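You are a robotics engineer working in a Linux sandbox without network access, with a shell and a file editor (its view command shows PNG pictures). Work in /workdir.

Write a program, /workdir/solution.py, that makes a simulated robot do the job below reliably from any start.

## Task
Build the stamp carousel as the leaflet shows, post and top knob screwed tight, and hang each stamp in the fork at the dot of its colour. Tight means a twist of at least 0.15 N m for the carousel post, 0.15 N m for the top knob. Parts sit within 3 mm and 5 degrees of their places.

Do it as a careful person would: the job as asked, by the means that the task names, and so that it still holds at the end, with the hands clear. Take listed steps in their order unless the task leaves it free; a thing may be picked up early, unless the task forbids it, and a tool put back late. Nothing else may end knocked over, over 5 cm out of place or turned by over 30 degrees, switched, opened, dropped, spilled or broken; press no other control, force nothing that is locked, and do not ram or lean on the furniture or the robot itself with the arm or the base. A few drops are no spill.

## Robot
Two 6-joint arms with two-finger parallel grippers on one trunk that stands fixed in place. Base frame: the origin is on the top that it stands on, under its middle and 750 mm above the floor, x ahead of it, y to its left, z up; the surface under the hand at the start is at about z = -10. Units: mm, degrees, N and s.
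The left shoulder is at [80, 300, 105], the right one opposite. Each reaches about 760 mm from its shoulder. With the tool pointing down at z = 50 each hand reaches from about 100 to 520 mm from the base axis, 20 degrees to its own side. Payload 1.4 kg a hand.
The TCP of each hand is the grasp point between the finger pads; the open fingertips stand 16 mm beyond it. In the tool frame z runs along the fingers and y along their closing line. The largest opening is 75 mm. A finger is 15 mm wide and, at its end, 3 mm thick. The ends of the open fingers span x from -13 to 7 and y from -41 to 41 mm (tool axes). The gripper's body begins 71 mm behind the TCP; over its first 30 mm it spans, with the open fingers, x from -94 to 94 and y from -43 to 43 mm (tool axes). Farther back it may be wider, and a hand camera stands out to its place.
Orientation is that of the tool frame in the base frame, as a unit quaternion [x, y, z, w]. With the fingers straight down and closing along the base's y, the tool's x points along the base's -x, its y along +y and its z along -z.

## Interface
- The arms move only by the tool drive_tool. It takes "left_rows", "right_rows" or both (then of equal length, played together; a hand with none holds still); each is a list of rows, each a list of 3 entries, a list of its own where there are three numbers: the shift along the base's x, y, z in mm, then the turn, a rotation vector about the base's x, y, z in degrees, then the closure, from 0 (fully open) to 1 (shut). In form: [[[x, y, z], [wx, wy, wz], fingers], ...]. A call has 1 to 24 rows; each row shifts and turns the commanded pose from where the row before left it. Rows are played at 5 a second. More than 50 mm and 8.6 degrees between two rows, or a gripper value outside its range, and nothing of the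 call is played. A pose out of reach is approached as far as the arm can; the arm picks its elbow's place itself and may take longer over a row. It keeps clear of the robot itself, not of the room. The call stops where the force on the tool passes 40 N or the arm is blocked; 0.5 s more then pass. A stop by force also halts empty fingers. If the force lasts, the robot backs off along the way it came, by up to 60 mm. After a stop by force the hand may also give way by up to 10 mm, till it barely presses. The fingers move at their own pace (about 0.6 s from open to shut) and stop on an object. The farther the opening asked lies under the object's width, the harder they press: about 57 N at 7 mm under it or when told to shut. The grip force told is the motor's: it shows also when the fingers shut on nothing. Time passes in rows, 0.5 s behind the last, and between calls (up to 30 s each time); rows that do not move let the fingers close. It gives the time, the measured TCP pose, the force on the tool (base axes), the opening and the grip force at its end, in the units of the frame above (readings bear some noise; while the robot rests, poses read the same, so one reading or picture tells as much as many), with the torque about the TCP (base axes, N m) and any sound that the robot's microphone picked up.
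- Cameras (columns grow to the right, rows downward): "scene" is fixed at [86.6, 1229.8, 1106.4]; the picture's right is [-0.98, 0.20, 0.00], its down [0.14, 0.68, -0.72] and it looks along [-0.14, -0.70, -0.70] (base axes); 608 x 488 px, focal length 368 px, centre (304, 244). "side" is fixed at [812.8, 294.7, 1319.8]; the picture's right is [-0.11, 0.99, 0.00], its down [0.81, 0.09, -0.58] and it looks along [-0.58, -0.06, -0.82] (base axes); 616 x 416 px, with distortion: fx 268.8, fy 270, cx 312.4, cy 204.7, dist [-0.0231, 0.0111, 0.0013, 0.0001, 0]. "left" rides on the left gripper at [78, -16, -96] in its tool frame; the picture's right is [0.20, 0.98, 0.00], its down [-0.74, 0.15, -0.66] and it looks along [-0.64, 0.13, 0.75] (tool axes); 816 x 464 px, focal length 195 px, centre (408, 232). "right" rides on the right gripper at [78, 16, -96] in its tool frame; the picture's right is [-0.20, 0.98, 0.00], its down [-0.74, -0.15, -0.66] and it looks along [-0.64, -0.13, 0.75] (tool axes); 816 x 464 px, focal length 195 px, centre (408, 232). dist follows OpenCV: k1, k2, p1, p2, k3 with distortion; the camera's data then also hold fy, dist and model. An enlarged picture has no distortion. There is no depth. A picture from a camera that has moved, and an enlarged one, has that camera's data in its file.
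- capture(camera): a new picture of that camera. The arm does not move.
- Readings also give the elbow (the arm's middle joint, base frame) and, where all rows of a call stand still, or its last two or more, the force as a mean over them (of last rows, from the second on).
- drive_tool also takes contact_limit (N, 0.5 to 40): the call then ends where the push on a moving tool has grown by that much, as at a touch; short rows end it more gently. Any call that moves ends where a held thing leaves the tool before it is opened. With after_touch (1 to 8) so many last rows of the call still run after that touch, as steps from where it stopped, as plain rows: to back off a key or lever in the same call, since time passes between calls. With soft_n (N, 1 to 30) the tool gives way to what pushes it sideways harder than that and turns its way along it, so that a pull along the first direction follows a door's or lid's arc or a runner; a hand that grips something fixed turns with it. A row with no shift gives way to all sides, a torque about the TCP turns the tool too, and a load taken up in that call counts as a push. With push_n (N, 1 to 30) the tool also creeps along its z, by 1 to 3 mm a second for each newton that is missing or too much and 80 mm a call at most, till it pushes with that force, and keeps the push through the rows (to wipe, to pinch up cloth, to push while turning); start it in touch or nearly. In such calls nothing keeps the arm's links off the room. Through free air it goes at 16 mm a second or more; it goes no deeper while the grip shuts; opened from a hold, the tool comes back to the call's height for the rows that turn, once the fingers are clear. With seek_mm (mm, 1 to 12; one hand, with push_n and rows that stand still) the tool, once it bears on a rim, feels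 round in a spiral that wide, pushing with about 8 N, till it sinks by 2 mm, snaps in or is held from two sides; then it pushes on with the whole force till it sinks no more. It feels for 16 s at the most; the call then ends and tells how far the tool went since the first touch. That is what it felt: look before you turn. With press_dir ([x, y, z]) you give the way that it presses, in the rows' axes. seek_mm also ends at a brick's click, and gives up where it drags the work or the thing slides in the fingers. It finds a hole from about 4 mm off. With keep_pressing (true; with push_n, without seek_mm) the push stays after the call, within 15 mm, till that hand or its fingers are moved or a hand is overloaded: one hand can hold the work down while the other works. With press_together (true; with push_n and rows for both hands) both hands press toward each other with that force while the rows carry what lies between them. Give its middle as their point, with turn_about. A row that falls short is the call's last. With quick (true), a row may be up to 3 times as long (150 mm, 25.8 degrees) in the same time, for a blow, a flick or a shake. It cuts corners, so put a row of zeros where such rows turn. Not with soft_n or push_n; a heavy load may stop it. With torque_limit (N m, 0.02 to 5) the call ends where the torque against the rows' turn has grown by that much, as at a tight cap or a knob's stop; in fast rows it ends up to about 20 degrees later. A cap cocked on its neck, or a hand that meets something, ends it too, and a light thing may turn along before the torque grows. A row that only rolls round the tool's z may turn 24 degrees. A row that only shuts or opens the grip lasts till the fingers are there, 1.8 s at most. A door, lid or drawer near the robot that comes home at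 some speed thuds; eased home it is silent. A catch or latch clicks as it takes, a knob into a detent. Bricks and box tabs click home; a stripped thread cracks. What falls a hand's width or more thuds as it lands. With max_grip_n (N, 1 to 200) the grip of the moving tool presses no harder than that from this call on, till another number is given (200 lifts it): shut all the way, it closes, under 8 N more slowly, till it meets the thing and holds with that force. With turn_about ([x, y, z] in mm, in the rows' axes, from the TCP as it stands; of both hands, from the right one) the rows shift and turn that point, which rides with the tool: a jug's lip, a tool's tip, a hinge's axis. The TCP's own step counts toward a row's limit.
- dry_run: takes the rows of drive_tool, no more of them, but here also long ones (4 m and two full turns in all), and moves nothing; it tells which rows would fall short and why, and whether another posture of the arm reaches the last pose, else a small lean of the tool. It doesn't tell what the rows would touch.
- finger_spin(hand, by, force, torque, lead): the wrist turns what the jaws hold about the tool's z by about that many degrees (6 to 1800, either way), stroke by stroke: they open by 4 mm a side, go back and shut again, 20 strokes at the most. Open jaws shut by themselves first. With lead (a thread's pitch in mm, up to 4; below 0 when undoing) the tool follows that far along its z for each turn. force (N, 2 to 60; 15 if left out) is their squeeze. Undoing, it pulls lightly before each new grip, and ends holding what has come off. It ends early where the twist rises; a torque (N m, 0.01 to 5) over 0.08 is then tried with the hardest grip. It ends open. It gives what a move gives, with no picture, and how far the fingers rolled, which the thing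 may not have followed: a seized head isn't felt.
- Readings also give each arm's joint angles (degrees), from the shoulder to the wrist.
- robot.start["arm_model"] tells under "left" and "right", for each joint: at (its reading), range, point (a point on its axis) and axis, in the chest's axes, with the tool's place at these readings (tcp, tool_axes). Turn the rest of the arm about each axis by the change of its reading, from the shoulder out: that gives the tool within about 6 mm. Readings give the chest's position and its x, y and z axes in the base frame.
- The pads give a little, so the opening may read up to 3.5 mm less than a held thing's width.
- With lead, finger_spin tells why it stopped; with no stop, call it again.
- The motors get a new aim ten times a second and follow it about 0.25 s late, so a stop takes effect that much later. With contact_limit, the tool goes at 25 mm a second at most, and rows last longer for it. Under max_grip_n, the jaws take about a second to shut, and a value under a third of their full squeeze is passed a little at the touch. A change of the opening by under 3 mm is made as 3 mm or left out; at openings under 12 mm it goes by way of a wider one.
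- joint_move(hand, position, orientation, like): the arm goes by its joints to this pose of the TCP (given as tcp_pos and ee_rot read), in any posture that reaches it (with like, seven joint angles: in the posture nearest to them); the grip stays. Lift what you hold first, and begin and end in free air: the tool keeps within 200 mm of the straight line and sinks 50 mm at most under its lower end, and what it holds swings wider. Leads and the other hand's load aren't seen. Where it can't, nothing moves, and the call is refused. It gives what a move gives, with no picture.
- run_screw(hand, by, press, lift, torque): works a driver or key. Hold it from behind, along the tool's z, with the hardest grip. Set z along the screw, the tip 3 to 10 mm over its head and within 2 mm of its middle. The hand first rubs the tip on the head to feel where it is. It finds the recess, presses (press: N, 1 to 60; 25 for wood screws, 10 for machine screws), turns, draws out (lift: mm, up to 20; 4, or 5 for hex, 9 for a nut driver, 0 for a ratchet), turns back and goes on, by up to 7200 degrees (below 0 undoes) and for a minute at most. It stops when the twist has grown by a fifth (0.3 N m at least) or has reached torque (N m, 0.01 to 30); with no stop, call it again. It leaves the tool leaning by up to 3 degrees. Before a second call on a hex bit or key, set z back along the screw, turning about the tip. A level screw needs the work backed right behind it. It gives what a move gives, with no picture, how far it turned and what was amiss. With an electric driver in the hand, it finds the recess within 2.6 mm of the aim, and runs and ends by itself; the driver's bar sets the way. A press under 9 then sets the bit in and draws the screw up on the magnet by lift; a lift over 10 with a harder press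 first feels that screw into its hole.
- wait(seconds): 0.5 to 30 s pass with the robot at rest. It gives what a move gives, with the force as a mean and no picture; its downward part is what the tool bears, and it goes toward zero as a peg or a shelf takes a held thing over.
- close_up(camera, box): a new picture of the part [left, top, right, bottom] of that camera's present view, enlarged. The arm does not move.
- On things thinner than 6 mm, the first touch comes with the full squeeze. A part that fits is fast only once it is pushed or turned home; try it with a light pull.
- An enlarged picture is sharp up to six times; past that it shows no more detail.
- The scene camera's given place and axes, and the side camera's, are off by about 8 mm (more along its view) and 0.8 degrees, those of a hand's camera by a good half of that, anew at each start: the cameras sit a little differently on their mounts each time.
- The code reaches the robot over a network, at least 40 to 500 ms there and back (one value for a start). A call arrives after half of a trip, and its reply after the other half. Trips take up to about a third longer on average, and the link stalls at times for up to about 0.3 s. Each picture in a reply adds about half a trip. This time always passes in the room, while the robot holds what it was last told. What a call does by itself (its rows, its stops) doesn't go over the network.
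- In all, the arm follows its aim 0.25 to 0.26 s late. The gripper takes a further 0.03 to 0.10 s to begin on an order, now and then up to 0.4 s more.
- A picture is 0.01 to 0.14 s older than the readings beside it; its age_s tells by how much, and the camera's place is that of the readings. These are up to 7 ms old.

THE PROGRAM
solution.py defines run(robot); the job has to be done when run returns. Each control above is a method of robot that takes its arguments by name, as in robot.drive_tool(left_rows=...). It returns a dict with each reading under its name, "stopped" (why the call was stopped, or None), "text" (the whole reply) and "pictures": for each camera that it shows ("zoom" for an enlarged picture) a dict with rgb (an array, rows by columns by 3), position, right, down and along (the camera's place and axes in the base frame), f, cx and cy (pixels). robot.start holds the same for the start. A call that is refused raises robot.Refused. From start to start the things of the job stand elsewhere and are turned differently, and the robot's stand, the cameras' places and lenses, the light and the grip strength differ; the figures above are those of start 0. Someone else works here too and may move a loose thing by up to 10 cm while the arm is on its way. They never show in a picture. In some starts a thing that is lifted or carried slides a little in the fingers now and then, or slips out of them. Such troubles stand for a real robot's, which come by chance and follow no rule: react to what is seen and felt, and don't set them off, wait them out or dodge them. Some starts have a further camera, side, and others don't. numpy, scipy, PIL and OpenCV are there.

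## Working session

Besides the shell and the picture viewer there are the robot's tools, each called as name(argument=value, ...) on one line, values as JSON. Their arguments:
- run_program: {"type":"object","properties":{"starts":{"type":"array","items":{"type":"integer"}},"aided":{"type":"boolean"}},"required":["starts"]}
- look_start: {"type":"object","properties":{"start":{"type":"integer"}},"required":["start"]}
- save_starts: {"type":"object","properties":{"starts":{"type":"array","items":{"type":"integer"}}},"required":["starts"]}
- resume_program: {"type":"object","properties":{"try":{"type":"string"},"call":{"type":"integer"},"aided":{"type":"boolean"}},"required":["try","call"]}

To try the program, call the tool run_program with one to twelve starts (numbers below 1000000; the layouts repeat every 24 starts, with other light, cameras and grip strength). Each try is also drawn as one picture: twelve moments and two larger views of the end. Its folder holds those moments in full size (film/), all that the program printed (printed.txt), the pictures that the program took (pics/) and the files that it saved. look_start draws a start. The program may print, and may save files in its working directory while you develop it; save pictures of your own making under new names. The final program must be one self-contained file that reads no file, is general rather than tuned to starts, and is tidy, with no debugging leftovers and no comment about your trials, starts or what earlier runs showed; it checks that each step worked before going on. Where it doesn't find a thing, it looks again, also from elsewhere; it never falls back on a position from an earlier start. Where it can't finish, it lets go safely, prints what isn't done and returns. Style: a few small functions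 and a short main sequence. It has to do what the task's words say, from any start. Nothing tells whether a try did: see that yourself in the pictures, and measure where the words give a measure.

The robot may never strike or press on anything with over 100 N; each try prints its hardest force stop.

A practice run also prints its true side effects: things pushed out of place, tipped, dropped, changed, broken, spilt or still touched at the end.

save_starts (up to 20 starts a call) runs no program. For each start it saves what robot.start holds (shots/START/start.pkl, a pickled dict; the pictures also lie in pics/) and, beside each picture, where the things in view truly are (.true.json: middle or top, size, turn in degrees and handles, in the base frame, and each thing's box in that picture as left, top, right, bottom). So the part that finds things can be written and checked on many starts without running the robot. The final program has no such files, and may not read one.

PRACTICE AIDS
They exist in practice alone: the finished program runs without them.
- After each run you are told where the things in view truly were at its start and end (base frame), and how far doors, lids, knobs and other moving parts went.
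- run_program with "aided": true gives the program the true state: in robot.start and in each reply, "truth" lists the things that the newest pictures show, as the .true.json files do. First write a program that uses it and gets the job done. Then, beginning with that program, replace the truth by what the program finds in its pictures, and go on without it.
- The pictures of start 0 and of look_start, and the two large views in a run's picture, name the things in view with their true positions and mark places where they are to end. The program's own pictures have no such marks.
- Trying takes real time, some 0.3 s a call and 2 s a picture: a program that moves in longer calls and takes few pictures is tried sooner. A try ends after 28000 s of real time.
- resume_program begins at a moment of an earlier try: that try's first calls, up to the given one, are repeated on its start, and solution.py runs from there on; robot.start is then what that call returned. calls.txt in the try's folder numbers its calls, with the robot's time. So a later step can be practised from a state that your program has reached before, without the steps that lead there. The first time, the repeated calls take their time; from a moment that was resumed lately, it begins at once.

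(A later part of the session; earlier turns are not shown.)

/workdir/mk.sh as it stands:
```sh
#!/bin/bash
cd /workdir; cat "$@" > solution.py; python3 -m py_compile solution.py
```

```bash
cd /workdir; cat src/55_find.py src/25_parts.py
```

```text
# ---------------------------------------------------------------- finding the small parts

WOOD = 143, 116, 80
CERTAIN = 1.15


def votes(colours, rgb):
    """The share of the views that show a colour, for each place."""
    shown = ~colours.mask[..., 0]
    return sum(likeness(seen, rgb) * sure for seen, sure in zip(colours.data, shown)) / (shown.sum(0) + 1)


def patches(cell, part, places, own, plain):
    """The places of a grid where a part's colour makes a small patch, best on plain ground; the clearest first."""
    ring = abs(norm(grid(*2 * [np.arange(-5, 6)])) - 5).reshape(11, 11, 1) < .6
    own_round, plain_round = (ndimage.convolve(share, ring / ring.sum()) for share in (own, plain))
    strength = (ndimage.gaussian_filter(own, (1, 1, 0)) - own_round) * (plain_round + .25)
    places, strength = places[strength > .06], strength[strength > .06]
    strength *= np.all([body.room(places) > 2 for body in cell.bodies()], 0)
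    strength *= (cell.desk.beside(places) < -10) & (norm((places - cell.foot.middle)[:, :2]) > 18)
    if part.lost_at is not None:
        strength *= np.exp(-norm(places - part.lost_at) / 200)
    while strength.any():
        place = places[strength.argmax()]
        strength[norm(places - place) < 30] = 0
        if list(resting_poses(cell, part, place)):
            yield place


def resting_poses(cell, part, place):
    """For each way that a part may rest with its colour at a place, the poses that it may be swung to."""
    column = np.linspace(place * (1, 1, 0), place, 50)
    ground = column[np.any([body.room(column) <= 0 for body in cell.bodies()], 0)][-1]
    level = ground[2] <= BOARD + 2 and min(abs(board.beside(place)) for board in cell.boards) > 2.2 * part.radius
    for rest in part.rests:
        rest = laid(part, rest, np.eye(4))
        core, propped = apply(rest, part.core), 0 < lean(rest) < 45
        if core[:, 2].min() - 16 < place[2] - ground[2] < core[:, 2].max() + 20 and not (propped and level):
            span = 360 if lean(rest) else 180 if isinstance(part, Stamp) else 1
            swings = np.arange(0, span, min(12, 600 / part.height))
            yield turned(EZ, swings, ground) @ pose(-core.mean(0) * (1, 1, 0)) @ rest


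def likeliest(part, views, poses):
    """The few of the poses that look best in the views, each shifted to where it does."""
    found = [(search(part, views, [T], 12 + part.height / 4, 3, disagree=2), part.T) for T in poses]
    return [T for _, T in sorted(found, key=itemgetter(0))[-3:]]


def try_pose(part, views, guess, others):
    """Fits a part in each view by itself, from a guess. Gives a score, up to about 2, and the poses.

    Where poses look alike, standing goes before lying, and lying before leaning."""
    scores, poses, tilt = [], [], 4 if lean(guess) > 1 else .7
    for view in views:
        share = track(part, view, [([guess], 11)], (3, 3, 3, tilt, tilt, 8), others)
        scores.append(share + search(part, [view], [part.T], 0, 1, others) - tilt / 40)
        poses.append(part.T)
    return np.mean(scores) - .1 * (1 < lean(guess) < 45), poses[np.argmax(scores)], poses


def label_vote(view, stamp, T):
    """Above zero where a view puts the label on the -y side of a stamp at T, below zero on the other.

    A side that shows neither lettered paper nor plain wood is hidden by something, and tells nothing."""
    stamp.T = T
    facing = unit(apply(inv(T), view.eye) - 10 * EZ)[1]
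    strip = apply(T, grid(np.arange(-13, 13, .5), [10.2 * np.sign(facing)], (8, 10, 12)))
    colours = sample(view.image, view.project(strip[view.shows(strip, [stamp])]))
    if len(colours) < 60:
        return 0
    shade = np.log(colours.mean(1) + 12)
    steps = abs(shade[6:] - shade[:-6])
    paper = np.percentile(steps, 70) > .08 and np.mean(abs(warmth(colours) - .06) < .14) > .5
    wood = np.percentile(steps, 90) < .07 and np.mean(abs(warmth(colours) - .28) < .11) > .8 and abs(facing) > .25
    return facing * (wood - 2 * paper)


def examine(cell, part, place):
    """Looks at a place from several sides. Gives how well the part fits what rests there, and in which pose."""
    ghost, views, others = copy.copy(part), [], cell.loose() + cell.stack(Wheel, Stamp)
    ways, best = list(resting_poses(cell, part, place)), (0, None)
    for arm in islice(viewpoints(cell, place), 6 if isinstance(part, Stamp) else 4):
        views = views[-1:] + [View(arm, place, 50 + 1.3 * part.height)]
        if len(views) < 2:
            continue
        guesses = [T for poses in ways for T in likeliest(ghost, views, poses)]
        score, T, poses = max((try_pose(ghost, views, T, others) for T in guesses), key=itemgetter(0))
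        side = sum(map(label_vote, views, 2 * [ghost], poses)) if isinstance(part, Stamp) else 1
        search(ghost, views, [T @ turned(EZ, 180 * (side < 0))], 10, 2, others, np.arange(-8, 9, 2))
        best = max(best, (score if abs(side) > .2 else min(score, CERTAIN), ghost.T), key=itemgetter(0))
        if not .75 < best[0] <= CERTAIN:
            break
    return best


def find_parts(cell, views):
    """Looks for the small parts whose places are not known; the tall ones first, whose ends look like others."""
    spans = [np.arange(low, high, 5) for low, high in cell.desk.bounds.T[:2].clip(-650, 650)]
    places = apply(cell.desk.T, grid(*spans, (12, 20, 56, 90))).reshape(*map(len, spans), -1, 3)
    places = places if cell.wheel.mounted else places[:, :, :-1]
    colours = colours_at(views, places, cell.stack(Wheel))
    plain = votes(colours, WOOD)
    plain[..., 3:] = .5
    for part in sorted(cell.missing(), key=lambda part: -part.height):
        best = (.95 if np.ptp(part.rgb) > 40 else 1.04), None
        for place in islice(patches(cell, part, places, votes(colours, part.rgb), plain), 6):
            best = max(best, examine(cell, part, place), key=itemgetter(0))
            if best[0] > CERTAIN:
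                break
        part.T = best[1]


def survey(cell):
    """Calibrates the arms that are needed, and finds everything on the desk."""
    views = look_round(cell, cell.arms[0])
    cell.foot.mounted = True
    find_desk(cell, views)
    find_furnishings(cell, views)
    if min(board.T[1, 3] for board in cell.boards) < -150:
        views += look_round(cell, cell.arms[1])
    with suppress(Trouble):
        find_parts(cell, views)
        search_desk(cell)


def search_desk(cell):
    """Looks for missing parts round where they were lost, the carousel and the boards, and from the lookouts."""
    if cell.missing():
        places = [part.lost_at for part in cell.missing() if part.lost_at is not None]
        places += [body.T[:3, 3] for body in [cell.foot] + cell.boards]
        views = [View(arm) for place in places for arm in islice(viewpoints(cell, place), 3)]
        find_parts(cell, views + [view for arm in cell.arms if arm.ready for view in tour(cell, arm, LOOKOUTS[::2])])


# ---------------------------------------------------------------- shapes

# The dots, anticlockwise round the wheel, as they look where its grey is 130.
COLOURS = {"red": (140, 43, 39), "blue": (40, 57, 116), "green": (42, 92, 54), "yellow": (175, 137, 34),
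           "purple": (88, 51, 107), "white": (185, 180, 166), "orange": (170, 81, 35), "black": (40, 38, 37)}
BOARD = 8
PROPPED = pose(turn=20 * heading(np.arange(42, 139, 24)))


class Body:
    """A solid with a pose T. Subclasses give its bounds, edges and distance."""
    T, rgb, leeway, give = None, None, 1, 0

    def hides(self, points, eye):
        start = apply(inv(self.T), points)
        ray = apply(inv(self.T), eye) - start + 1e-9
        walls = (self.bounds[:, None] - start) / ray
        near, far = walls.min(0).max(1).clip(0), walls.max(0).min(1).clip(max=1)
        crossing = far > near
        depths = np.linspace(near[crossing], far[crossing], 40)
        crossing[crossing] = self.holds(start[crossing] + depths[..., None] * ray[crossing]).any(0)
        return crossing

    def holds(self, points):
        return self.distance(points) < -.15

    def room(self, places):
        return self.distance(apply(inv(self.T), places))


class Box(Body):
    def __init__(self, low, high, T=None):
        self.bounds, self.T = np.array([low, high], float), T

    def distance(self, points):
        beyond = np.maximum(self.bounds[0] - points, points - self.bounds[1])
        return norm(beyond.clip(0)) + beyond.max(-1).clip(max=0)

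    def edges(self, eye, step):
        corners = grid(*self.bounds.T)
        return [segments(corners[[i, i | bit]], step) for i in range(8) for bit in (1, 2, 4) if not i & bit]


class Board(Box):
    """A flat top, which the fingertips may come nearer to than to other things."""
    leeway = 4

    def __init__(self, width, length, T=None):
        super().__init__((-width / 2, -length / 2, -900), (width / 2, length / 2, 0), T)

    def edges(self, eye, step):
        return [segments(grid(*self.bounds.T)[[1, 3, 7, 5, 1]], step)]

    def beside(self, places):
        """How far places lie outside its outline; below zero within it."""
        return self.room(places - 400 * EZ)


class Leaflet(Box):
    """A card on a light stand, which a finger may brush. Its z points out of the print."""
    give = 6

    def __init__(self, T):
        super().__init__((-210, 0, -400), (210, 297, 0), T)

    edges = Board.edges


class Balls(Body):
    def __init__(self, centres, radii):
        self.centres, self.radii, self.T = centres, radii, np.eye(4)
        self.bounds = np.array([centres.min(0) - radii.max(), centres.max(0) + radii.max()])

    def distance(self, points):
        return np.min([norm(points - centre) - r for centre, r in zip(self.centres, self.radii)], 0)


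class Group(Body):
    """Parts that move as one with the first of them."""

    def __init__(self, parts):
        self.first, self.bounds = parts[0], parts[0].bounds
        self.places = {part: inv(self.T) @ part.T for part in parts}

    @property
    def T(self):
        return self.first.T

    @T.setter
    def T(self, T):
        for part, place in self.places.items():
            part.T = T @ place

    def hides(self, points, eye):
        return np.any([part.hides(points, eye) for part in self.places], 0)

    def edges(self, eye, step):
        return [(apply(place, points), along @ place[:3, :3].T) for part, place in self.places.items()
                for points, along in part.edges(apply(inv(place), eye), step)]


class Part(Body):
    """A turned part: a profile of (radius, height), where it is pinched, and the tilts it may rest at."""

    def __init__(self, name, profile, bore=0, pinch=0, newtons=.2, rgb=None, rests=()):
        self.name, self.profile, self.bore, self.pinch = name, np.array(profile, float), bore, pinch
        self.rgb, self.rests = rgb, turned(EX, [0, *rests])
        self.radius, self.height = self.profile.max(0)
        self.width = 2 * np.interp(pinch, *self.profile.T[::-1])
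        self.bounds = np.array([[-self.radius, -self.radius, 0], [self.radius, self.radius, self.height]])
        self.bands = [(a, b) for a, b in zip(self.profile, self.profile[1:]) if b[1] - a[1] > 3]
        self.newtons, self.in_hand, self.lost_at, self.mounted, self.done = newtons, None, None, False, False

    @property
    def middle(self):
        return apply(self.T, self.height / 2 * EZ)

    def lose(self):
        if self.T is not None:
            self.T, self.lost_at, self.mounted, self.done = None, self.middle * (1, 1, 0), False, False

    @cached_property
    def outline(self):
        return np.unique(joined(Part.edges(self, 99 * EX, 20) + self.edges(99 * EX, 20))[0], axis=0)

    @cached_property
    def core(self):
        """Points that show the part's colour from any side."""
        heights = np.linspace(self.profile[0, 1], self.height, 12)[1:-1]
        radii = .7 * np.interp(heights, *self.profile.T[::-1])
        return np.vstack([z * EZ + r * heading(np.arange(0, 360, 600 / r)) for z, r in zip(heights, radii)])

    def distance(self, points):
        out, up = norm(points[..., :2]), points[..., 2]
        beyond = [(out - max(a[0], b[0]), np.maximum(a[1] - up, up - b[1])) for a, b in self.bands]
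        return np.min([np.hypot(r.clip(0), z.clip(0)) + np.maximum(r, z).clip(max=0) for r, z in beyond], 0)

    def holds(self, points):
        out, up = norm(points[..., :2]), points[..., 2]
        wall = np.minimum(*(np.interp(up + d, *self.profile.T[::-1], 0, 0) for d in (-.15, .15)))
        return (out < wall - .15) & (out >= 1.04 * self.bore)

    def edges(self, eye, step):
        rims = [p for p in self.profile if p[0]] + [(self.bore, z) for z in (0, self.height) if self.bore]
        found = [circle(z * EZ, r, step) for r, z in rims]
        for (r0, z0), (r1, z1) in self.bands:
            facing = (r0 + (r1 - r0) * (eye[2] - z0) / (z1 - z0)) / (norm(eye[:2]) + 1e-9)
            if r1 and abs(facing) < 1:
                for side in heading(bearing(eye) + np.degrees(np.arccos(facing)) * np.array([-1, 1])):
                    found.append(segments([r0 * side + z0 * EZ, r1 * side + z1 * EZ], step))
        return found


class Stamp(Part):
    CHIN, block = 45.5, Box((-20, -10, 3), (20, 10, 17.2))

    def __init__(self, colour):
        handle = [(7.35, 17.2), (4.5, 22), (4.5, self.CHIN), (11.5, self.CHIN), (11.5, 57.6), (0, 60)]
        super().__init__(colour + " stamp", handle, pinch=56, rgb=COLOURS[colour], rests=(78, 88, 97))
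        self.colour, self.radius, self.rests = colour, 23, np.vstack([self.rests, turned(EY, [102]), PROPPED])
        self.bounds[:, 0], self.head = (-20, 20), Part(self.name, handle[3:], rgb=self.rgb)

    def distance(self, points):
        return np.minimum(super().distance(points), self.block.distance(points))

    def holds(self, points):
        return super().holds(points) | self.block.holds(points)

    def edges(self, eye, step):
        return super().edges(eye, step) + self.block.edges(eye, step)


class Wheel(Part):
    """Fork k points along 45 k degrees; COLOURS lists the dots in that order."""
    PLATE, DOT_RING, SLOT_END, SLOT_HALF = 4, 43, 62.8, 5.28

    def __init__(self):
        super().__init__("wheel", [(89.3, 0), (89.3, 4), (13.95, 4), (13.95, 18.85)], bore=4.2, pinch=13, newtons=2.3)

    def holds(self, points):
        across = heading((bearing(points) + 22.5) % 45 - 22.5) * norm(points[..., :2])[..., None]
        return super().holds(points) & ((across[..., 0] < self.SLOT_END) | (abs(across[..., 1]) > self.SLOT_HALF))

    def edges(self, eye, step):
        found = [circle(self.height * EZ, r, step) for r in (self.bore, self.width / 2)]
        rim = self.radius * heading(np.linspace(6, 39, 5))
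        slot = np.array([(self.SLOT_END, self.SLOT_HALF, 0), (82.5, self.SLOT_HALF, 0)])
        points, along = joined([circle(self.DOT_RING * EX, 7.9, step), segments(rim - self.PLATE * EZ, step),
                                segments(np.vstack([slot[::-1] * (1, -1, 1), slot, rim]), step)])
        return found + [(apply(T, points + self.PLATE * EZ), apply(T, along)) for T in turned(EZ, 45 * np.arange(8))]


def make_parts():
    post = [(13.1, 0), (13.1, 14), (8, 17), (8, 52), (4, 52), (4, 91.9), (2.9, 91.9), (2.9, 100.5), (2, 101.3)]
    knob = [(8.9, 0), (8.9, 12), (15.3, 12), (15, 22.2), (0, 25)]
    parts = [Part("foot", [(60, .3), (60, 12), (3, 16), (3, 26.9), (2.1, 27.8)]),
             Part("post", post, pinch=38, newtons=1.3, rgb=(92, 90, 85), rests=(91, 97)),
             Part("collar", [(12, 0), (12, 11)], bore=4.3, pinch=7.5, rgb=(95, 74, 27), rests=(32, 90)),
             Wheel(),
             Part("spacer", [(11, 0), (11, 9.4)], bore=4.3, pinch=7, rgb=(180, 174, 163), rests=(32, 90)),
             Part("knob", knob, pinch=17, rgb=(45, 44, 44), rests=(25, 62, 90, 170)),
             *map(Stamp, COLOURS)]
    return {part.name: part for part in parts}
```

```bash
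cd /workdir; cat src/60_skills.py src/80_main.py
```

```text
# ---------------------------------------------------------------- handling

CARRYING_GRIP = 40
SHUT = 1
END_ON = abs(TILTS + 40) < 20  # grasps in which the camera looks along the part's axis and cannot judge its lean


def close_view(arm, part):
    return View(arm, part.middle, max(2 * part.radius, part.height) + 28)


def spins(part, angles):
    return turned(EZ, [0] if type(part) is Part else angles)


def refit(cell, arm, part):
    """Looks closely at a resting part and corrects its pose."""
    view, others, ghost = close_view(arm, part), cell.bodies(part), copy.copy(part)
    stages = [([part.T], 8), (part.T @ spins(part, np.arange(-18, 19, 6)), 16)]
    if track(ghost, view, stages, (5, 5, 2, 3, 3, 8), others) < .38:
        raise Trouble(f"the {part.name} is not where it was")
    if isinstance(part, Stamp) and label_vote(view, ghost, ghost.T) < -.2:
        raise Trouble(f"the {part.name} faces the other way")
    part.T = ghost.T
    if lean(part.T) < 4:
        part.T = aligned(part.T)
        fit(part, [view], (3, 3, 1, .3, .3, 4), others, 1)


def refit_stack(cell, arm):
    """Corrects the pose of what is built so far. The wheel may have spun, or tipped toward its stamps."""
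    stand, wheel = Group(cell.stack(Part)), cell.wheel
    if wheel.mounted:
        group, view = Group(cell.stack(Wheel, Stamp)), View(arm, wheel.middle, 200)
        tilt, others = 3 if isinstance(cell.handled, Stamp) else .25, cell.loose() + cell.stack(Part)
        tips = nudged(aligned(wheel.T), np.c_[np.zeros((9, 3)), np.r_[[0 * EZ], tilt * heading(45 * np.arange(8))]])
        stages = [([wheel.T], 3), (np.vstack(tips[:, None] @ spins(wheel, [-3, 0, 3])), 4),
                  (wheel.T @ spins(wheel, np.arange(-15, 16, 3)), 10)]
    else:
        group, view = stand, View(arm, cell.stack(Part)[:2][-1].middle, 140)
        tilt, others, stages = .25, cell.loose(), [([stand.T], 8), ([stand.T], 16)]
    before = group.T
    if track(group, view, stages, (4, 4, 2, tilt, tilt, 3 if wheel.mounted else .01), others) < .35:
        group.T = before
        raise Trouble("the carousel is not where it was")
    if wheel.mounted:
        stand.T = pose(wheel.T[:3, 3] - before[:3, 3]) @ stand.T


def measure_load(cell, arm):
    """Looks at how the held part sits in the fingers, where it may have slid, swung or spun."""
    part, view = arm.load, close_view(arm, arm.load)
    swings = view.tool @ turned(EY, np.arange(-16, 17, 4), 10 * EZ) @ pose(-10 * EZ) @ part.in_hand
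    spun = spins(part, np.arange(-12, 13, 4))
    stages = [(poses, 8) for poses in ([part.T], part.T @ spun, np.vstack(swings[:, None] @ spun))]
    pads = view.tool @ turned(EX, 90)
    share = track(part, view, stages, (2, 2, .5, 2, 6, 5), cell.stack(Wheel, Stamp), pads, (-1, 0, 1))
    if share < .3 or not arm.pinches(part):
        raise Trouble(f"the {part.name} has slipped")
    part.in_hand = inv(view.tool) @ part.T


def reach_for(cell, arm, part, hold):
    """Brings the open fingers round a part."""
    cell.handled, arm.opening = part, part.width + 16
    travel(cell, arm, arm.solve(part.T @ backed(hold, part)))
    if part.mounted:
        refit_stack(cell, arm)
    else:
        refit(cell, arm, part)
    arm.settle(part.T @ backed(hold, part), 2.5)
    arm.line(part.T @ hold @ pose(-3 * EZ))
    arm.settle(part.T @ hold, 2.2)


def pinch(arm, part, force):
    arm.grip(0, force)
    if not arm.pinches(part):
        raise Trouble(f"missed the {part.name}")


def clasp(cell, arm, part, hold):
    reach_for(cell, arm, part, hold)
    offset = apply(inv(part.T @ hold), arm.tool[:3, 3])
    pinch(arm, part, CARRYING_GRIP)
    arm.load, part.in_hand, part.mounted = part, inv(hold @ pose(offset * (1, 0, 1))), False


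def pick(cell, arm, part, hold):
    clasp(cell, arm, part, hold)
    arm.line(lifting(arm.tool)[-1])
    measure_load(cell, arm)


def hover(arm, T, tolerance=2):
    """Brings the held part to a nearby pose."""
    arm.settle(T @ inv(arm.load.in_hand), tolerance)


def touch_down(arm, goal):
    """Eases the tool down toward a pose till it bears on something. Gives the height that is left."""
    before, left = np.inf, arm.tool[2, 3] - goal[2, 3]
    while -4 < left < before - 3:
        arm.rock(lifted(goal, left - 7))
        before, left = left, arm.tool[2, 3] - goal[2, 3]
    return left


def lower(arm, T, margin=2.7):
    """Lowers the held part, hopping round in a spiral while it is caught. Tells whether it rests at the pose."""
    goal = T @ inv(arm.load.in_hand)
    left = touch_down(arm, goal)
    for hop in range(1, 14):
        if left < margin:
            break
        aside = pose(hop ** .5 * heading(137.5 * hop)) @ goal
        arm.rock(lifted(aside, left + 2))
        left = touch_down(arm, aside)
    return -1.5 * margin < left < margin


def release(arm, part):
    arm.load = None
    arm.grip(part.width + 12)
    arm.haven = part.T @ backed(inv(part.T) @ arm.tool, part)
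    arm.line(arm.haven)


def put_down(cell, arm, T):
    part = arm.load
    travel(cell, arm, arm.solve(lifting(T)[-1] @ inv(part.in_hand)))
    with suppress(Trouble):
        measure_load(cell, arm)
    hover(arm, lifted(T, 7), 3)
    lower(arm, T)
    part.T = T
    release(arm, part)
    refit(cell, arm, part)


def aside_options(cell, part, leaving):
    """Poses on free spots, standing or lying, with the costs of taking a part there and on to the grasps of leaving."""
    taking, lying = grasp_costs(cell, part, lifting(part.T)), lean(part.T) > 60
    attitudes = [part.T, turned(EX, 106)] if lean(part.T) > 130 else [part.T]
    spots = free_spots(cell, part, max(part.radius, lying * part.height / 2))
    for rank, spot in enumerate(islice(spots, 12 if taking.min() < np.inf else 0)):
        upright = grasp_costs(cell, part, lifting(spot))
        onward = pairings(upright, upright if leaving is None else leaving).min((1, 2, 3), keepdims=True).clip(max=99)
        onward = onward[-np.arange(len(TURNS))] if isinstance(part, Stamp) and leaving is not None else onward.min()
        yield pairings(taking, upright) + onward + rank / 2, spot
        for attitude in attitudes if lying and rank < 4 else []:
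            for T in laid(part, attitude, spot @ turned(EZ, TURNS[::3])):
                there = grasp_costs(cell, part, lifting(T))
                rest = min((pairings(there, upright) + onward).min(), 110 + lean(T)) + rank / 2
                yield pairings(taking, there)[:1 if isinstance(part, Stamp) else None] + rest, T


def drag_options(cell, shape, lump):
    """Short ways from the ends and the middle of a shape toward the open, with the costs of moving it along them."""
    ground = apply(shape.T, shape.outline)[:, 2].min()
    for start in apply(shape.T, np.outer((.2, .5, .85), shape.height * EZ)):
        for step in 25 * heading(TURNS[::2]):
            places = (*start[:2], ground) + np.outer(range(4), step + EZ)
            kerbs = [board.beside(places) for board in cell.boards if ground < BOARD / 2]
            room = np.min([open_room(cell, places, lump), -cell.desk.beside(places) - 60, *kerbs], 0)
            stretch = min(abs(norm(places[-1] - arm.mount[:3, 3]) - 350) for arm in cell.arms if arm.ready)
            if room.min() >= min(room[0], shape.height / 2):
                way = pose(places - step if lump.radius == SHUT else places)
                yield grasp_costs(cell, lump, way, shape)[None] + stretch / 8 - min(room[-1], 90), way


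def drag_out(cell, part):
    """Moves a part that cannot be grasped as it rests: drags it by any hold, or else pushes it with shut fingers."""
    shape = copy.copy(part)
    part.lose()
    for radius in (14, 22, 31, SHUT):
        lump = Part(part.name, [(radius, 0), (radius, 20)], pinch=9)
        with suppress(NoWay):
            way, arm, tilt, turn = cheapest(cell, *drag_options(cell, shape, lump))
            hold, arm.opening = grasp(lump, tilt, turn), lump.width + 12
            travel(cell, arm, arm.solve(way[0] @ backed(hold, lump)))
            arm.settle(way[0] @ hold, 2.5)
            arm.grip(0, 15)
            arm.line(way[-1] @ hold)
            lump.T, part.lost_at = way[-1], way[-1, :3, 3]
            return release(arm, lump)


def set_aside(cell, part, leaving=None):
    """Stands a part on a free spot, fit for the grasps of leaving; or at least lays it there more handily."""
    try:
        T, arm, tilt, turn = cheapest(cell, *aside_options(cell, part, leaving))
    except NoWay:
        if part is not cell.wheel:
            drag_out(cell, part)
        raise
    pick(cell, arm, part, grasp(part, tilt, turn))
    put_down(cell, arm, T)


def clear_round(cell, point, radius, *staying):
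    for part in cell.loose():
        if part not in staying and norm((part.middle - point)[:2]) < radius + part.radius:
            set_aside(cell, part)


def sight_stack(cell, arm, tool):
    """Looks at the stack from the very pose that the hand will have when its load hides it."""
    travel(cell, arm, arm.solve(tool))
    arm.settle(tool, 4)
    refit_stack(cell, arm)


def fetch(cell, part, way):
    """Carries a part to the far end of its way, changing grasp or arm if it must. Gives the arm and the spin."""
    for relays in range(4):
        leaving = grasp_costs(cell, part, way)
        if np.isinf(leaving.min()):
            break
        if part.name not in ("post", "wheel"):
            leaving[:, END_ON] += 25
        costs = pairings(grasp_costs(cell, part, lifting(part.T)), leaving)[:1 if isinstance(part, Stamp) else None]
        if costs.min() < 24 + 20 * relays:
            spin, arm, tilt, turn = cheapest(cell, (costs, np.eye(4)))
            if part is cell.wheel:
                sight_stack(cell, arm, way[-1] @ spin @ grasp(part, tilt, turn))
            pick(cell, arm, part, grasp(part, tilt, turn))
            travel(cell, arm, arm.solve(way[-1] @ spin @ inv(part.in_hand)))
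            return arm, spin
        set_aside(cell, part, leaving)
    raise Trouble(f"no way to bring the {part.name} to its place")


# ---------------------------------------------------------------- recovery

def leave_load(cell, arm):
    """Puts the held part down on a free spot, standing or lying as it is held, and as level as the arm allows."""
    part, lying = arm.load, lean(arm.load.T) > 45
    spots = islice(free_spots(cell, part, max(part.radius, lying * part.height / 2)), 20)
    swings = turned(arm.tool[:3, 1], [0, -10, 10, -20, 20]) @ (part.T if lying else aligned(part.T))
    for T, spot in product(swings, spots):
        poses = laid(part, T, spot @ turned(EZ, TURNS))
        q = arm.solve(np.array(lifting(poses)) @ inv(part.in_hand))
        room = np.minimum(arm.slack(q), clearance(cell, arm, q, part.width + 12, cell.bodies(part))).min(0)
        if room.max() > 3:
            return put_down(cell, arm, poses[np.where(room > 3, norm(q[0] - arm.q), np.inf).argmin()])
    raise Trouble(f"no place to leave the {part.name}")


def free_hand(cell, arm):
    """Draws a hand back into the open, and puts down what it still holds."""
    if arm.load:
        arm.grip(0, CARRYING_GRIP)
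        arm.load = arm.load if arm.pinches(arm.load) else None
    if not arm.load and not arm.opening:
        arm.grip(max(arm.gap, cell.handled.width) + 12)
    start = arm.tool
    way_out = 15 * EZ if arm.haven is None else (arm.haven - start)[:3, 3]
    if norm(way_out) > 4:
        arm.haven = None
        with suppress(Trouble):
            arm.line(lifted(start, max(0, way_out[2])))
            arm.line(pose(way_out) @ start)
    arm.commands.clear()
    if arm.load:
        leave_load(cell, arm)


def respot(cell, group, spot, levels):
    """Finds the wheel or the foot again near where it was. Gives the arm that looks at it."""
    before = group.T
    places = before[:3, 3] * (1, 1, 0) + grid(*2 * [np.arange(-140, 141, 4)], levels)
    for arm in islice(viewpoints(cell, before[:3, 3]), 4):
        if spot(group, View(arm), places) > .45:
            return next(viewpoints(cell, group.T[:3, 3]), arm)
        group.T = before
    raise Trouble(f"cannot find the {group.first.name}")


def relocate(cell):
    """Finds the wheel and the carousel again."""
    wheel, stand = cell.wheel, Group(cell.stack(Part))
    arm = respot(cell, Group([wheel] + cell.stack(Stamp)), spot_wheel, (BOARD / 2, SEATS["wheel"]))
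    wheel.mounted = wheel.T[2, 3] > BOARD
    if wheel.mounted:
        stand.T = pose(wheel.T[:3, 3] * (1, 1, 0))
    else:
        refit(cell, arm, wheel)
        arm = respot(cell, stand, spot_foot, [0])
    refit_stack(cell, arm)


def inspect(cell, parts):
    """Looks from several sides whether parts are at their places on the carousel."""
    for arm in islice(viewpoints(cell, cell.stack(Part)[-1].middle), 3):
        refit_stack(cell, arm)
        for part in list(parts):
            good = check_seat(cell, arm, part)
            part.done = good and isinstance(part, Stamp)
            if good:
                parts.remove(part)
        if not parts:
            break


def recover(cell, part):
    """Frees the hands, and finds out anew where the carousel and the parts in doubt are."""
    try:
        for arm in cell.arms:
            free_hand(cell, arm)
    finally:
        for doubtful in {part, cell.handled} - {None, cell.wheel, *(arm.load for arm in cell.arms)}:
            if not doubtful.mounted:
                doubtful.lose()
    relocate(cell)
    inspect(cell, {part, *cell.stack(Stamp)} - {cell.wheel})
    search_desk(cell)
    if part.T is None:
        raise Trouble(f"cannot find the {part.name}")


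# ---------------------------------------------------------------- the job

HANGING_ORDER = ["yellow", "green", "blue", "red", "black", "orange", "white", "purple"]
TRIES = 10


def undone(cell):
    names = [*SEATS, *(colour + " stamp" for colour in HANGING_ORDER)]
    return [cell.parts[name] for name in names if not cell.parts[name].done]


def attempt(robot, cell, part):
    """Tries once to install a part. After the last one, it checks that all stamps still hang."""
    try:
        if cell.upset or part.T is None:
            recover(cell, part)
        cell.upset = False
        install(cell, part)
        if not undone(cell):
            inspect(cell, cell.stack(Stamp))
    except (Trouble, robot.Refused) as trouble:
        print(f"Setback with the {part.name}: {trouble}")
        cell.upset, part.done = True, False
        for arm in cell.arms:
            arm.shunned.append(arm.q)


def build(robot, cell):
    """Installs the parts in their order; a stamp that cannot be hung is passed over."""
    tries = Counter()
    while pending := [part for part in undone(cell) if tries[part] < TRIES or part.name in SEATS]:
        if tries[pending[0]] == TRIES:
            break
        tries[pending[0]] += 1
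        attempt(robot, cell, pending[0])


def stand_clear(robot, cell):
    for arm in 2 * cell.arms:
        with suppress(Trouble, robot.Refused):
            free_hand(cell, arm)
            if abs(arm.q - arm.berth).max() > 8:
                travel(cell, arm, arm.berth)


def run(robot):
    cell = Cell(robot)
    try:
        survey(cell)
        build(robot, cell)
    except (Trouble, robot.Refused) as trouble:
        print(f"Cannot begin: {trouble}")
    stand_clear(robot, cell)
    left = ", ".join(part.name for part in undone(cell))
    print(f"Not done: {left}" if left else "The carousel is built and all stamps hang.")
```

```bash
cd /workdir; ./mk.sh src/*.py dev/rec.py dev/aid.py dev/full.py; cat dev/aid.py dev/full.py dev/rec.py; cat src/40_plan.py
```

```text
NAMES = {'foot': 'carousel foot', 'post': 'carousel post', 'collar': 'brass collar', 'wheel': 'stamp wheel', 'spacer': 'nylon spacer', 'knob': 'top knob'}
def true_of(name):
    return _R.truth.get(NAMES.get(name)) or next((t for n, t in _R.truth.items() if n.endswith('stamp') and name.endswith('stamp') and n.split()[0] == name.split()[0]), None)
def tr(*names):
    return ' '.join(f"{n}:{t['centre']} y{t['yaw']} t{t['tilt']}" for n in names if (t := true_of(n)))
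def true_pose(n):
    t = true_of(n); return _S['G'] @ turned(EZ, t['yaw'] - 90 * (n == 'wheel'), (*t['centre'][:2], t['foot_top_z'][0]))
_S = dict(G=None, k=0, quiet=0, tried=[], votes=[])
def gauge(cell):
    f, w = true_of('foot'), true_of('wheel')
    if f and w and _S['G'] is None:
        a = wrap(bearing(cell.wheel.T[:3, 3] - cell.foot.T[:3, 3]) - bearing(np.subtract(w['centre'], f['centre'])))
        _S['G'] = turned(EZ, a, cell.foot.T[:3, 3]) @ pose(-np.array([*f['centre'][:2], f['foot_top_z'][0]]))
def around(name):
    def deco(g):
        f = globals()[name]; globals()[name] = lambda *a, **k: g(f, *a, **k)
    return deco
def _by(n=2): return [x.name for x in _tb.extract_stack() if x.name[0] not in '_<'][-n:]
def _err(b, T=None):
    b = getattr(b, 'first', b); T = b.T if T is None else T
    t = _S['G'] is not None and hasattr(b, 'name') and true_of(b.name)
    return f"err {(apply(T, b.height / 2 * EZ) - apply(_S['G'], t['centre'])).round()} y{wrap(bearing(T[:3, 0]) - bearing(true_pose(b.name)[:3, 0])) * (type(b) != Part):.0f} t{t['tilt']}" if t else ''
def _note(what, share, before, body, views, others=()):
    before = body.T if before is None else before
    _S['k'] += 1; k = _S['k']; ps = list(getattr(body, 'places', [body])); n = getattr(ps[0], 'name', 'box'); _os.makedirs('fits', exist_ok=True)
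    log(f'#{k}', what, n, f'{share:.2f}', 'at', body.T[:3, 3].round(1), f'lean {lean(body.T):.1f}', 'moved', twist_between(before, body.T).round(1), _err(body))
    for i, v in enumerate(views[-2:]): cv2.imwrite(f'fits/{k:03d}{"ab"[i]}_{n.split()[0]}_{share:.2f}.jpg', draw(v, [body], others))
    with open('fits.pkl', 'ab') as f: _pk.dump((k, [(getattr(b, 'name', 'box'), b.T) for b in ps], [(v.n, v.T, v.tool, v.gap) for v in views], share, [(b.name, b.T) for b in others if hasattr(b, 'name')], what, before, [v.arm.balance for v in views]), f)
@around('fit')
def _f(f, body, views, spread, others=(), *a, **k):
    before = body.T; r = f(body, views, spread, others, *a, **k)
    if not _S['quiet']: _note(_by(1)[0], r[0], before, body, views, others)
    return r
@around('track')
def _f(f, body, view, stages, spread, others=(), *a, **k):
    before = body.T; _S['quiet'] += 1
    try: r = f(body, view, stages, spread, others, *a, **k)
    finally: _S['quiet'] -= 1
    if not _S['quiet']: _note(_by(1)[0], r, before, body, [view], others)
    return r
@around('try_pose')
def _f(f, part, views, guess, others):
    _S['quiet'] += 1
    try: r = f(part, views, guess, others)
    finally: _S['quiet'] -= 1
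    _S['tried'].append((_R.n, r, views)); return r
@around('label_vote')
def _f(f, *a):
    r = f(*a); _S['votes'].append(round(float(r), 2)); return r
@around('examine')
def _f(f, cell, part, place):
    _S['tried'], _S['votes'] = [], []; r = f(cell, part, place); T = r[1] if r[0] > .95 else None; t = _S['G'] is not None and true_of(part.name)
    log('examine', part.name, place.round(), 'off', t and norm((place - apply(_S['G'], t['centre']))[:2]).round(), 'FOUND ' + _err(part, T) + f' lean {lean(T):.0f}' if T is not None else 'no', 'votes', _S['votes'])
    for n in sorted({x[0] for x in _S['tried']}):
        L = sorted([x for x in _S['tried'] if x[0] == n], key=lambda x: -x[1][0]); ghost = copy.copy(part)
        log('  tried', ' '.join(f'{x[1][0]:.2f}/{lean(x[1][1]):.0f}' for x in L[:7]))
        for v, ghost.T in zip(L[0][2], L[0][1][2]): _note('examine', L[0][1][0], ghost.T, ghost, [v])
    return r
@around('look_round')
def _f(f, cell, arm):
    r = f(cell, arm); gauge(cell); _S['cell'] = cell; log('calib', arm.name, arm.calibration.round(2).tolist()); return r
def _state(cell, what):
    robots = [a.robot for a in cell.arms]
    for a in cell.arms: a.robot = None
    def plain(o):
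        if isinstance(o, (Body, Arm, Cell)): return ('obj', type(o).__name__, id(o), {k: plain(v) for k, v in vars(o).items()})
        if isinstance(o, list): return [plain(x) for x in o]
        if isinstance(o, dict): return {k: plain(v) for k, v in o.items()}
        return o
    with open('states.pkl', 'ab') as f: _pk.dump((_R.n, what, plain(cell), _S['G']), f)
    for a, r in zip(cell.arms, robots): a.robot = r
def revive(s, robot, made=None):
    made = {} if made is None else made
    if isinstance(s, tuple) and len(s) == 4 and isinstance(s[0], str) and s[0] == 'obj':
        if s[2] not in made:
            o = made[s[2]] = object.__new__(globals()[s[1]]); vars(o).update(revive(s[3], robot, made))
            if s[1] == 'Arm': o.robot = robot
        return made[s[2]]
    if isinstance(s, list): return [revive(x, robot, made) for x in s]
    if isinstance(s, dict): return {k: revive(v, robot, made) for k, v in s.items()}
    return s
@around('find_parts')
def _f(f, cell, views):
    _state(cell, ('find_parts', [(v.n, v.T, v.tool, v.gap, v.arm.balance) for v in views])); log('find_parts', len(views), [n for n, p in cell.parts.items() if p.T is None]); return f(cell, views)
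@around('cheapest')
def _f(f, cell, *o):
    r = f(cell, *o); log('grasp', _by(1)[0], r[1].name, r[2], r[3], f'cost {min(c.min() for c, _ in o):.0f}'); return r
@around('check_seat')
def _f(f, cell, arm, part):
    r = f(cell, arm, part); log('seat', part.name, part.mounted, r, f"score {_S['last']:.2f}"); return r
@around('search')
def _f(f, *a, **k):
    r = _S['last'] = f(*a, **k); return r
for _n in ('install', 'recover'):
    @around(_n)
    def _f(f, cell, part, _n=_n):
        _state(cell, (_n, part.name)); log('BEGIN', _n, part.name); r = f(cell, part); log('DONE', _n, tr(part.name)); return r
_vi = View.__init__
def _vinit(s, *a, **k): _vi(s, *a, **k); s.n = _R.n
View.__init__ = _vinit
_ro = Arm.rock
def _rock(s, goal): _ro(s, goal); log('rock', _by(1)[0], s.tool[:3, 3].round(1), twist_between(goal, s.tool).round(1), np.round(_R.last[s.name + '_wrist_force']), s.gap)
Arm.rock = _rock
def _trouble(s, *a): Exception.__init__(s, *a); log('TROUBLE', *a, _by(7))
Trouble.__init__ = _trouble
_dr = Arm.drive
def _drive(s, aims, *a, **k):
    m0, a0 = s.motors, s.aim; r = _dr(s, aims, *a, **k)
    with open('drives.pkl', 'ab') as f: _pk.dump(dict(n=_R.n, arm=s.name, m0=m0, a0=a0, m=s.motors, a=s.aim, k=len(aims), load=s.load and s.load.name, by=_by(4), tool=s.tool, gap=s.gap, F=_R.last[s.name + '_wrist_force'], T=_R.last[s.name + '_wrist_torque']), f)
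    return r
Arm.drive = _drive
run = harness(run)


# ================================================================ practice harness
import pickle as _pk, time as _time, traceback as _tb, os as _os
np.set_printoptions(precision=2, suppress=True, linewidth=250)
cv2.setNumThreads(1)
def wrap(angle): return (angle + 180) % 360 - 180
def log(*a):
    with open('log.txt', 'a') as f: print(f'[{_R.n} {_R.clock:.0f}s cpu{_time.process_time():.0f}]', *a, file=f)
class Rec:
    def __init__(s, robot):
        s.robot, s.start, s.Refused, s.n, s.clock, s.truth = robot, robot.start, robot.Refused, 0, robot.start['clock'], {}
        s.keep('start', {}, s.start)
    def keep(s, name, kw, r):
        s.clock = r.get('clock', s.clock); s.last = r
        for t in r.get('truth') or []:
            if 'centre' in t and t['centre'][2] > -50: s.truth[t['name']] = t
        slim = dict(r); slim['pictures'] = {k: {a: b for a, b in p.items() if a != 'rgb'} for k, p in (r.get('pictures') or {}).items()}
        with open('rec.pkl', 'ab') as f: _pk.dump((s.n, name, kw, slim), f)
        extra = [l for l in r['text'].split('\n') if l and not l.startswith(('left_', 'right_', 'chest', 'head pan', 'clock', 'left joints allow', 'right joints allow'))]
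        if extra and name not in ('capture', 'close_up', 'start'): log('TEXT', name, ' | '.join(extra)[:400])
    def __getattr__(s, name):
        def call(**kw):
            s.n += 1
            r = getattr(s.robot, name)(**kw); s.keep(name, kw, r); return r
        return call
def harness(main):
    def run(robot):
        global _R
        _R = Rec(robot)
        try: main(_R)
        except Exception: log(_tb.format_exc()); print(_tb.format_exc()[-300:])
        log('END')
    return run
def draw(v, bodies=(), others=()):
    im = (255 * (v.image[:, :, ::-1] / 255) ** .75).astype(np.uint8).copy()
    im[cv2.morphologyEx(v.free, cv2.MORPH_GRADIENT, np.ones((2, 2), np.uint8)) > 0] = (255, 0, 255)
    for b in bodies:
        for u in v.project(v.edges(b, [*bodies, *others])[0]): cv2.circle(im, tuple((u * 16).astype(int)), 14, (0, 255, 0), -1, cv2.LINE_AA, 4)
    return im
# ---------------------------------------------------------------- planning

TILTS = np.array([-90, -70, -55, -40, -25, -12, 0, 8, 16, 24, 32, 40, 48, 55, 62, 70, 80, 90, 105, 120,
                  132, 140, 148, 165, 180])
TURNS = np.arange(0, 360, 15)
LINK_BALLS = [(1, (0, 0, 150), 40), (1, (0, 0, 205), 40), (2, (0, 0, 0), 52), (2, (60, 0, 55), 42),
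              (2, (120, 0, 60), 38), (2, (180, 0, 60), 38), (3, (0, 0, 0), 45), (3, (60, 0, 35), 45),
              (3, (74, 0, 68), 40), (4, (0, 0, 0), 42), (5, (45, 0, 0), 40), (6, (45, 0, -118), 20)]


class Cell:
    """The robot's arms and what is known of the things round them."""

    def __init__(self, robot):
        commands = {}
        self.arms = [Arm(robot, "left", commands), Arm(robot, "right", commands)]
        self.parts, self.handled, self.upset = make_parts(), None, False
        self.foot, self.wheel = self.parts["foot"], self.parts["wheel"]
        self.desk, self.boards, self.walls = Board(4000, 4000, np.eye(4)), [], []
        self.fixtures = [pillar([(60, 0), (60, 100)], np.eye(4)),
                         pillar([(34, 0), (34, 150), (50, 150), (50, 800)], turned(EY, -18, 85 * EZ))]
        for T in pose([(60, 300, 0), (60, -300, 0)]):
            self.fixtures += [Box((-48, -120, 0), (48, 120, 76), T),
                              pillar([(74, 0), (74, 152), (55, 152), (55, 175)], T)]

    def bodies(self, *without):
        placed = [part for part in self.parts.values() if part.T is not None and part not in without]
        return placed + self.fixtures + self.walls + self.boards + [self.desk]

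    def stack(self, *kinds):
        return [part for part in self.parts.values() if part.mounted and type(part) in kinds]

    def loose(self):
        return [part for part in self.parts.values() if not part.mounted and part.T is not None]

    def missing(self):
        return [part for part in self.parts.values() if part.T is None]

    def other(self, arm):
        return self.arms[arm is self.arms[0]]


def pillar(profile, T):
    body = Part("pillar", profile)
    body.T = T
    return body


def hand_balls(arm, gap):
    balls = [(*arm.camera[:3, 3] + (10, 0, -11), 23)]
    balls += [(x, y, -84, 18) for x in (-78, -44, -10) for y in (-36, 0, 36)]
    balls += [(x, side * (gap / 2 + 20), -70, 13) for x in (-85, -58, -30, -5) for side in (-1, 1)]
    for z in (14.5, 9, 2, -7, -18, -33, -52):
        back, front, thick = (np.interp(-z, -FINGER[:, 0], column) for column in FINGER.T[1:])
        balls += [(x, side * (gap + thick) / 2, z, thick / 2) for side in (-1, 1)
                  for x in np.linspace(back + .7 * thick, front - thick / 2, 4)]
    return np.array(balls)


def arm_balls(arm, q, gap=None, load=None):
    """Centres and radii of balls that fill the arm, for each row of angles; finer if given a gap."""
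    frames = [arm.mount @ T for T in links(q)]
    centres = np.stack([frames[link][..., :3, :] @ (*at, 1) for link, at, _ in LINK_BALLS], -2)
    radii = np.array([r for _, _, r in LINK_BALLS], float)
    balls = np.array([(-44, 0, -70, 80), (-10, 0, -15, 55)]) if gap is None else hand_balls(arm, gap)
    if load:
        balls = np.vstack([balls, np.insert(apply(load.in_hand, load.outline[::2]), 3, 1, 1)])
    carried = np.insert(balls[:, :3], 3, 1, 1) @ frames[6][..., :3, :].swapaxes(-1, -2)
    return np.concatenate([centres, carried], -2), np.r_[radii, balls[:, 3]]


def berthed(arm, margin):
    centres, radii = arm_balls(arm, arm.berth)
    return Balls(centres, np.maximum(radii, 45) + margin)


def clearance(cell, arm, q, gap, bodies, travelling=False):
    """The least distance, up to 25 mm, from the arm to the bodies and the other arm, for each row of angles."""
    centres, radii = arm_balls(arm, q, gap, travelling and arm.load)
    room, radii = np.full(centres.shape[:-1], 25.), np.broadcast_to(radii, centres.shape[:-1])
    for body in bodies + [berthed(cell.other(arm), 20)]:
        local = apply(inv(body.T), centres)
        near = norm(local - local.clip(*body.bounds)) < radii + 25
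        if near.any():
            distance = body.distance(local[near]) - radii[near]
            room[near] = np.minimum(room[near], distance if travelling else body.leeway * distance + body.give)
    return room.min(-1)


def detours(arm, goal):
    """Paths to the goal angles that rise ever higher and draw in ever more."""
    lifts = grid((0, 10, 22, 45), (0, 15, 35)) @ [(0, 0, -1, 1, 0, 0), (0, -1, 1, 0, 0, 0)]
    for inward in (0, .5, 1):
        for first, second in sorted(((a, b) for a in lifts for b in lifts), key=lambda ab: np.abs(ab).sum()):
            up, over = np.clip([arm.q + first, goal + second], LOWEST, HIGHEST + arm.calibration[0].clip(max=0))
            corners = np.array([arm.q, up, inward * arm.berth + (1 - inward) * (up + over) / 2, over, goal])
            yield resampled(corners, 48, np.r_[0, np.cumsum(norm(np.diff(corners, axis=0)) + 1e-6)])[1:]


def travel(cell, arm, goal):
    """Takes the arm to the goal angles by the shortest detour that keeps clear."""
    best, other = (np.inf, None), cell.other(arm)
    if abs(other.q - other.berth).max() > 8 and goal is not arm.berth:
        travel(cell, other, other.berth)
    gap, bodies = max(arm.gap, arm.opening), cell.bodies(arm.load)
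    ends = np.minimum(clearance(cell, arm, np.array([arm.q, goal]), gap, bodies, True) - 2, 14)
    needed = np.interp(np.arange(48), [0, 9, 38, 47], [ends[0], 14, 14, ends[1]])
    for path in detours(arm, goal):
        lack = (needed - clearance(cell, arm, path, gap, bodies, True)).max()
        if lack < best[0] - .5 or lack <= 0:
            best = lack, path
        if lack <= 0:
            break
    if best[0] > 10:
        raise NoWay("no free way for the arm")
    arm.bias, arm.haven = arm.bias / 2, None
    arm.follow(best[1], .8 if arm.load else 1.)
    arm.haven = arm.tool


def viewpoints(cell, place):
    """Brings an arm to look down at a place, from a new side each time."""
    swing, slant, roll, skew = grid(TURNS[::2], (10, 25, 40, 55), TURNS[::3], (-35, 0, 35)).T
    back = np.maximum(150, (165 - place[2]) / np.cos(np.radians(slant)))
    tools = turned(EZ, swing, place) @ turned(EY, 180 - slant) @ lifted(turned(EZ, roll), -back) @ turned(EX, skew)
    q = np.array([arm.solve(tools) for arm in cell.arms])
    eyes = np.array([(tools @ arm.camera)[:, :3, 3] for arm in cell.arms])
    sides, screens = unit(eyes - place), [body for body in cell.bodies() if not isinstance(body, Board)]
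    costs = 8 * abs(sides[..., 2] - .76) + back / 150 + abs(skew) / 100
    for arm, angles, eye, cost in zip(cell.arms, q, eyes, costs):
        cost += norm(angles - arm.q) / 200 + norm(place - arm.mount[:3, 3]) / 100
        for near in place + 15 * heading(TURNS[::6]):
            cost += 2 * np.any([body.hides(eye, near) for body in screens], 0)
        cramped = clearance(cell, arm, angles, None, cell.bodies(), True) < 14
        cost[cramped | (arm.slack(angles) < 3) | (tools[:, 2, 2] > -.5) | (not arm.ready)] = np.inf
    for _ in range(min(12, np.isfinite(costs).sum())):
        best = np.unravel_index(costs.argmin(), costs.shape)
        with suppress(NoWay):
            travel(cell, cell.arms[best[0]], q[best])
            yield cell.arms[best[0]]
        costs += 3 * (unit(sides[..., :2]) @ unit(sides[best][:2])) ** 2
        costs[best] = np.inf


def grasp(part, tilt, turn):
    """The tool's pose in a part's frame, tilted about the closing line and turned about the part's axis."""
    cos, sin = np.cos(np.radians(tilt)), abs(np.sin(np.radians(tilt)))
    overlap = 6 - 2 * sin ** 2
    height = part.pinch + overlap * cos - np.where(cos < 0, -.35, 1) * (6 - 5.7 * sin)
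    return turned(EZ, turn) @ lifted(turned(EY, 180 - tilt), height) @ lifted(np.eye(4), overlap - 16)


def backed(hold, part):
    """A grasp drawn back till the fingers are clear of the part."""
    beyond = (part.height - part.pinch) * hold[..., 2, 2] ** 2 + 14 * hold[..., 2, 0] ** 2
    return hold @ lifted(np.eye(4), -22 - beyond)


def grasp_costs(cell, part, way, shape=None):
    """How awkward each arm, tilt and turn of the grasp is for a part that rests at way[0] and moves along way."""
    grasps, ghost = grasp(part, TILTS[:, None], TURNS), copy.copy(part)
    for top in cell.bodies():
        if isinstance(top, (Board, Leaflet)):
            way = pose(top.T[:3, 2] * max(0, -top.room(apply(way[0], part.outline)).min())) @ way
    tools = np.array([T @ grasps for T in way] + [way[0] @ backed(grasps, part)])
    costs, ghost.T = [], way[0]
    for arm in cell.arms:
        q = arm.solve(tools)
        spare, room = arm.slack(q).min(0), np.zeros(grasps.shape[:2])
        usable = (spare > 0) & (np.ptp(q[..., 5], axis=0) < 90) & (tools[0, ..., 2, 2] < -.3) & arm.ready
        if usable.any():
            opened = clearance(cell, arm, q[[0, -1]][:, usable], part.width + 12, cell.bodies(part) + [shape or ghost])
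            holding = clearance(cell, arm, q[:-1, usable], part.width, cell.bodies(part))
            room[usable] = np.vstack([opened, holding]).min(0)
        strain = (TILTS[:, None] / 25) ** 2 + (q[0, ..., 4] / 40) ** 2 + (q[0, ..., 5] / 120) ** 2
        strain = strain + sum(8 * np.exp(-(norm(q[0] - angles) / 35) ** 2) for angles in arm.shunned)
        costs.append(np.where(room > 1.5, strain + 25 / room.clip(1) + 12 / (spare.clip(0) + 1.5), np.inf))
    return np.array(costs)


def clockwise_room(usable):
    """For each grasp, the degrees that it can turn on clockwise."""
    ahead = np.cumprod([np.roll(usable, k, -1) for k in range(len(TURNS))], 0)
    return (ahead.sum(0) - 1) * TURNS[1]


def pairings(taking, leaving):
    """The costs of carrying a part, by the spin about its axis that it is left with, arm, tilt and turn."""
    return np.array([taking + np.roll(leaving, -spin, -1) for spin in range(len(TURNS))])


def cheapest(cell, *options):
    """Of options, each the costs of pairings and a pose, the cheapest: its pose as spun, arm, tilt and turn."""
    options = [option for option in options if option[0].min() < np.inf]
    if not options:
        raise NoWay("no grasp within reach")
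    costs, T = min(options, key=lambda option: option[0].min())
    spin, arm, tilt, turn = np.unravel_index(costs.argmin(), costs.shape)
    return T @ turned(EZ, TURNS[spin]), cell.arms[arm], TILTS[tilt], TURNS[turn]


def lifting(T):
    return [T, lifted(T, 28)]


def open_room(cell, places, part):
    """How far places on the desk are from all that stands or hangs near them, but for one part."""
    things = [body for body in cell.bodies(part) if not isinstance(body, Board)]
    return np.min([body.room(places + z * EZ) for z in (5, 45, 80) for body in things], 0)


def free_spots(cell, part, radius):
    """Level places in the open, well apart from each other; the handiest for a part first."""
    places, foot = grid(np.arange(90, 600, 15), np.arange(-520, 560, 15), [0]), cell.foot.T[:3, 3]
    outside, *rims = (board.beside(places) for board in [cell.desk] + cell.boards)
    places[:, 2] = BOARD * (np.min(rims, 0) < 0)
    room = open_room(cell, places, part)
    cramped = np.min([norm(places - foot)] + [norm((places - arm.mount[:3, 3])[:, :2]) for arm in cell.arms], 0) < 170
    costs = norm(places - foot) + norm(places - part.middle) / 2 - 3 * room.clip(max=radius + 60) + 300 * cramped
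    costs[np.min([room - 16, *np.abs(rims) - 6, -outside - 70], 0) < radius] = np.inf
    while np.isfinite(costs.min()):
        place = places[costs.argmin()]
        costs[norm(places - place) < 55] = np.inf
        yield pose(place)


def laid(part, T, spot):
    """A part's pose when it is turned like T and rests with its middle over a spot."""
    lowest = apply(T, part.outline)[:, 2].min()
    return spot @ pose(-np.r_[apply(T, part.height / 2 * EZ)[:2], lowest]) @ T
```

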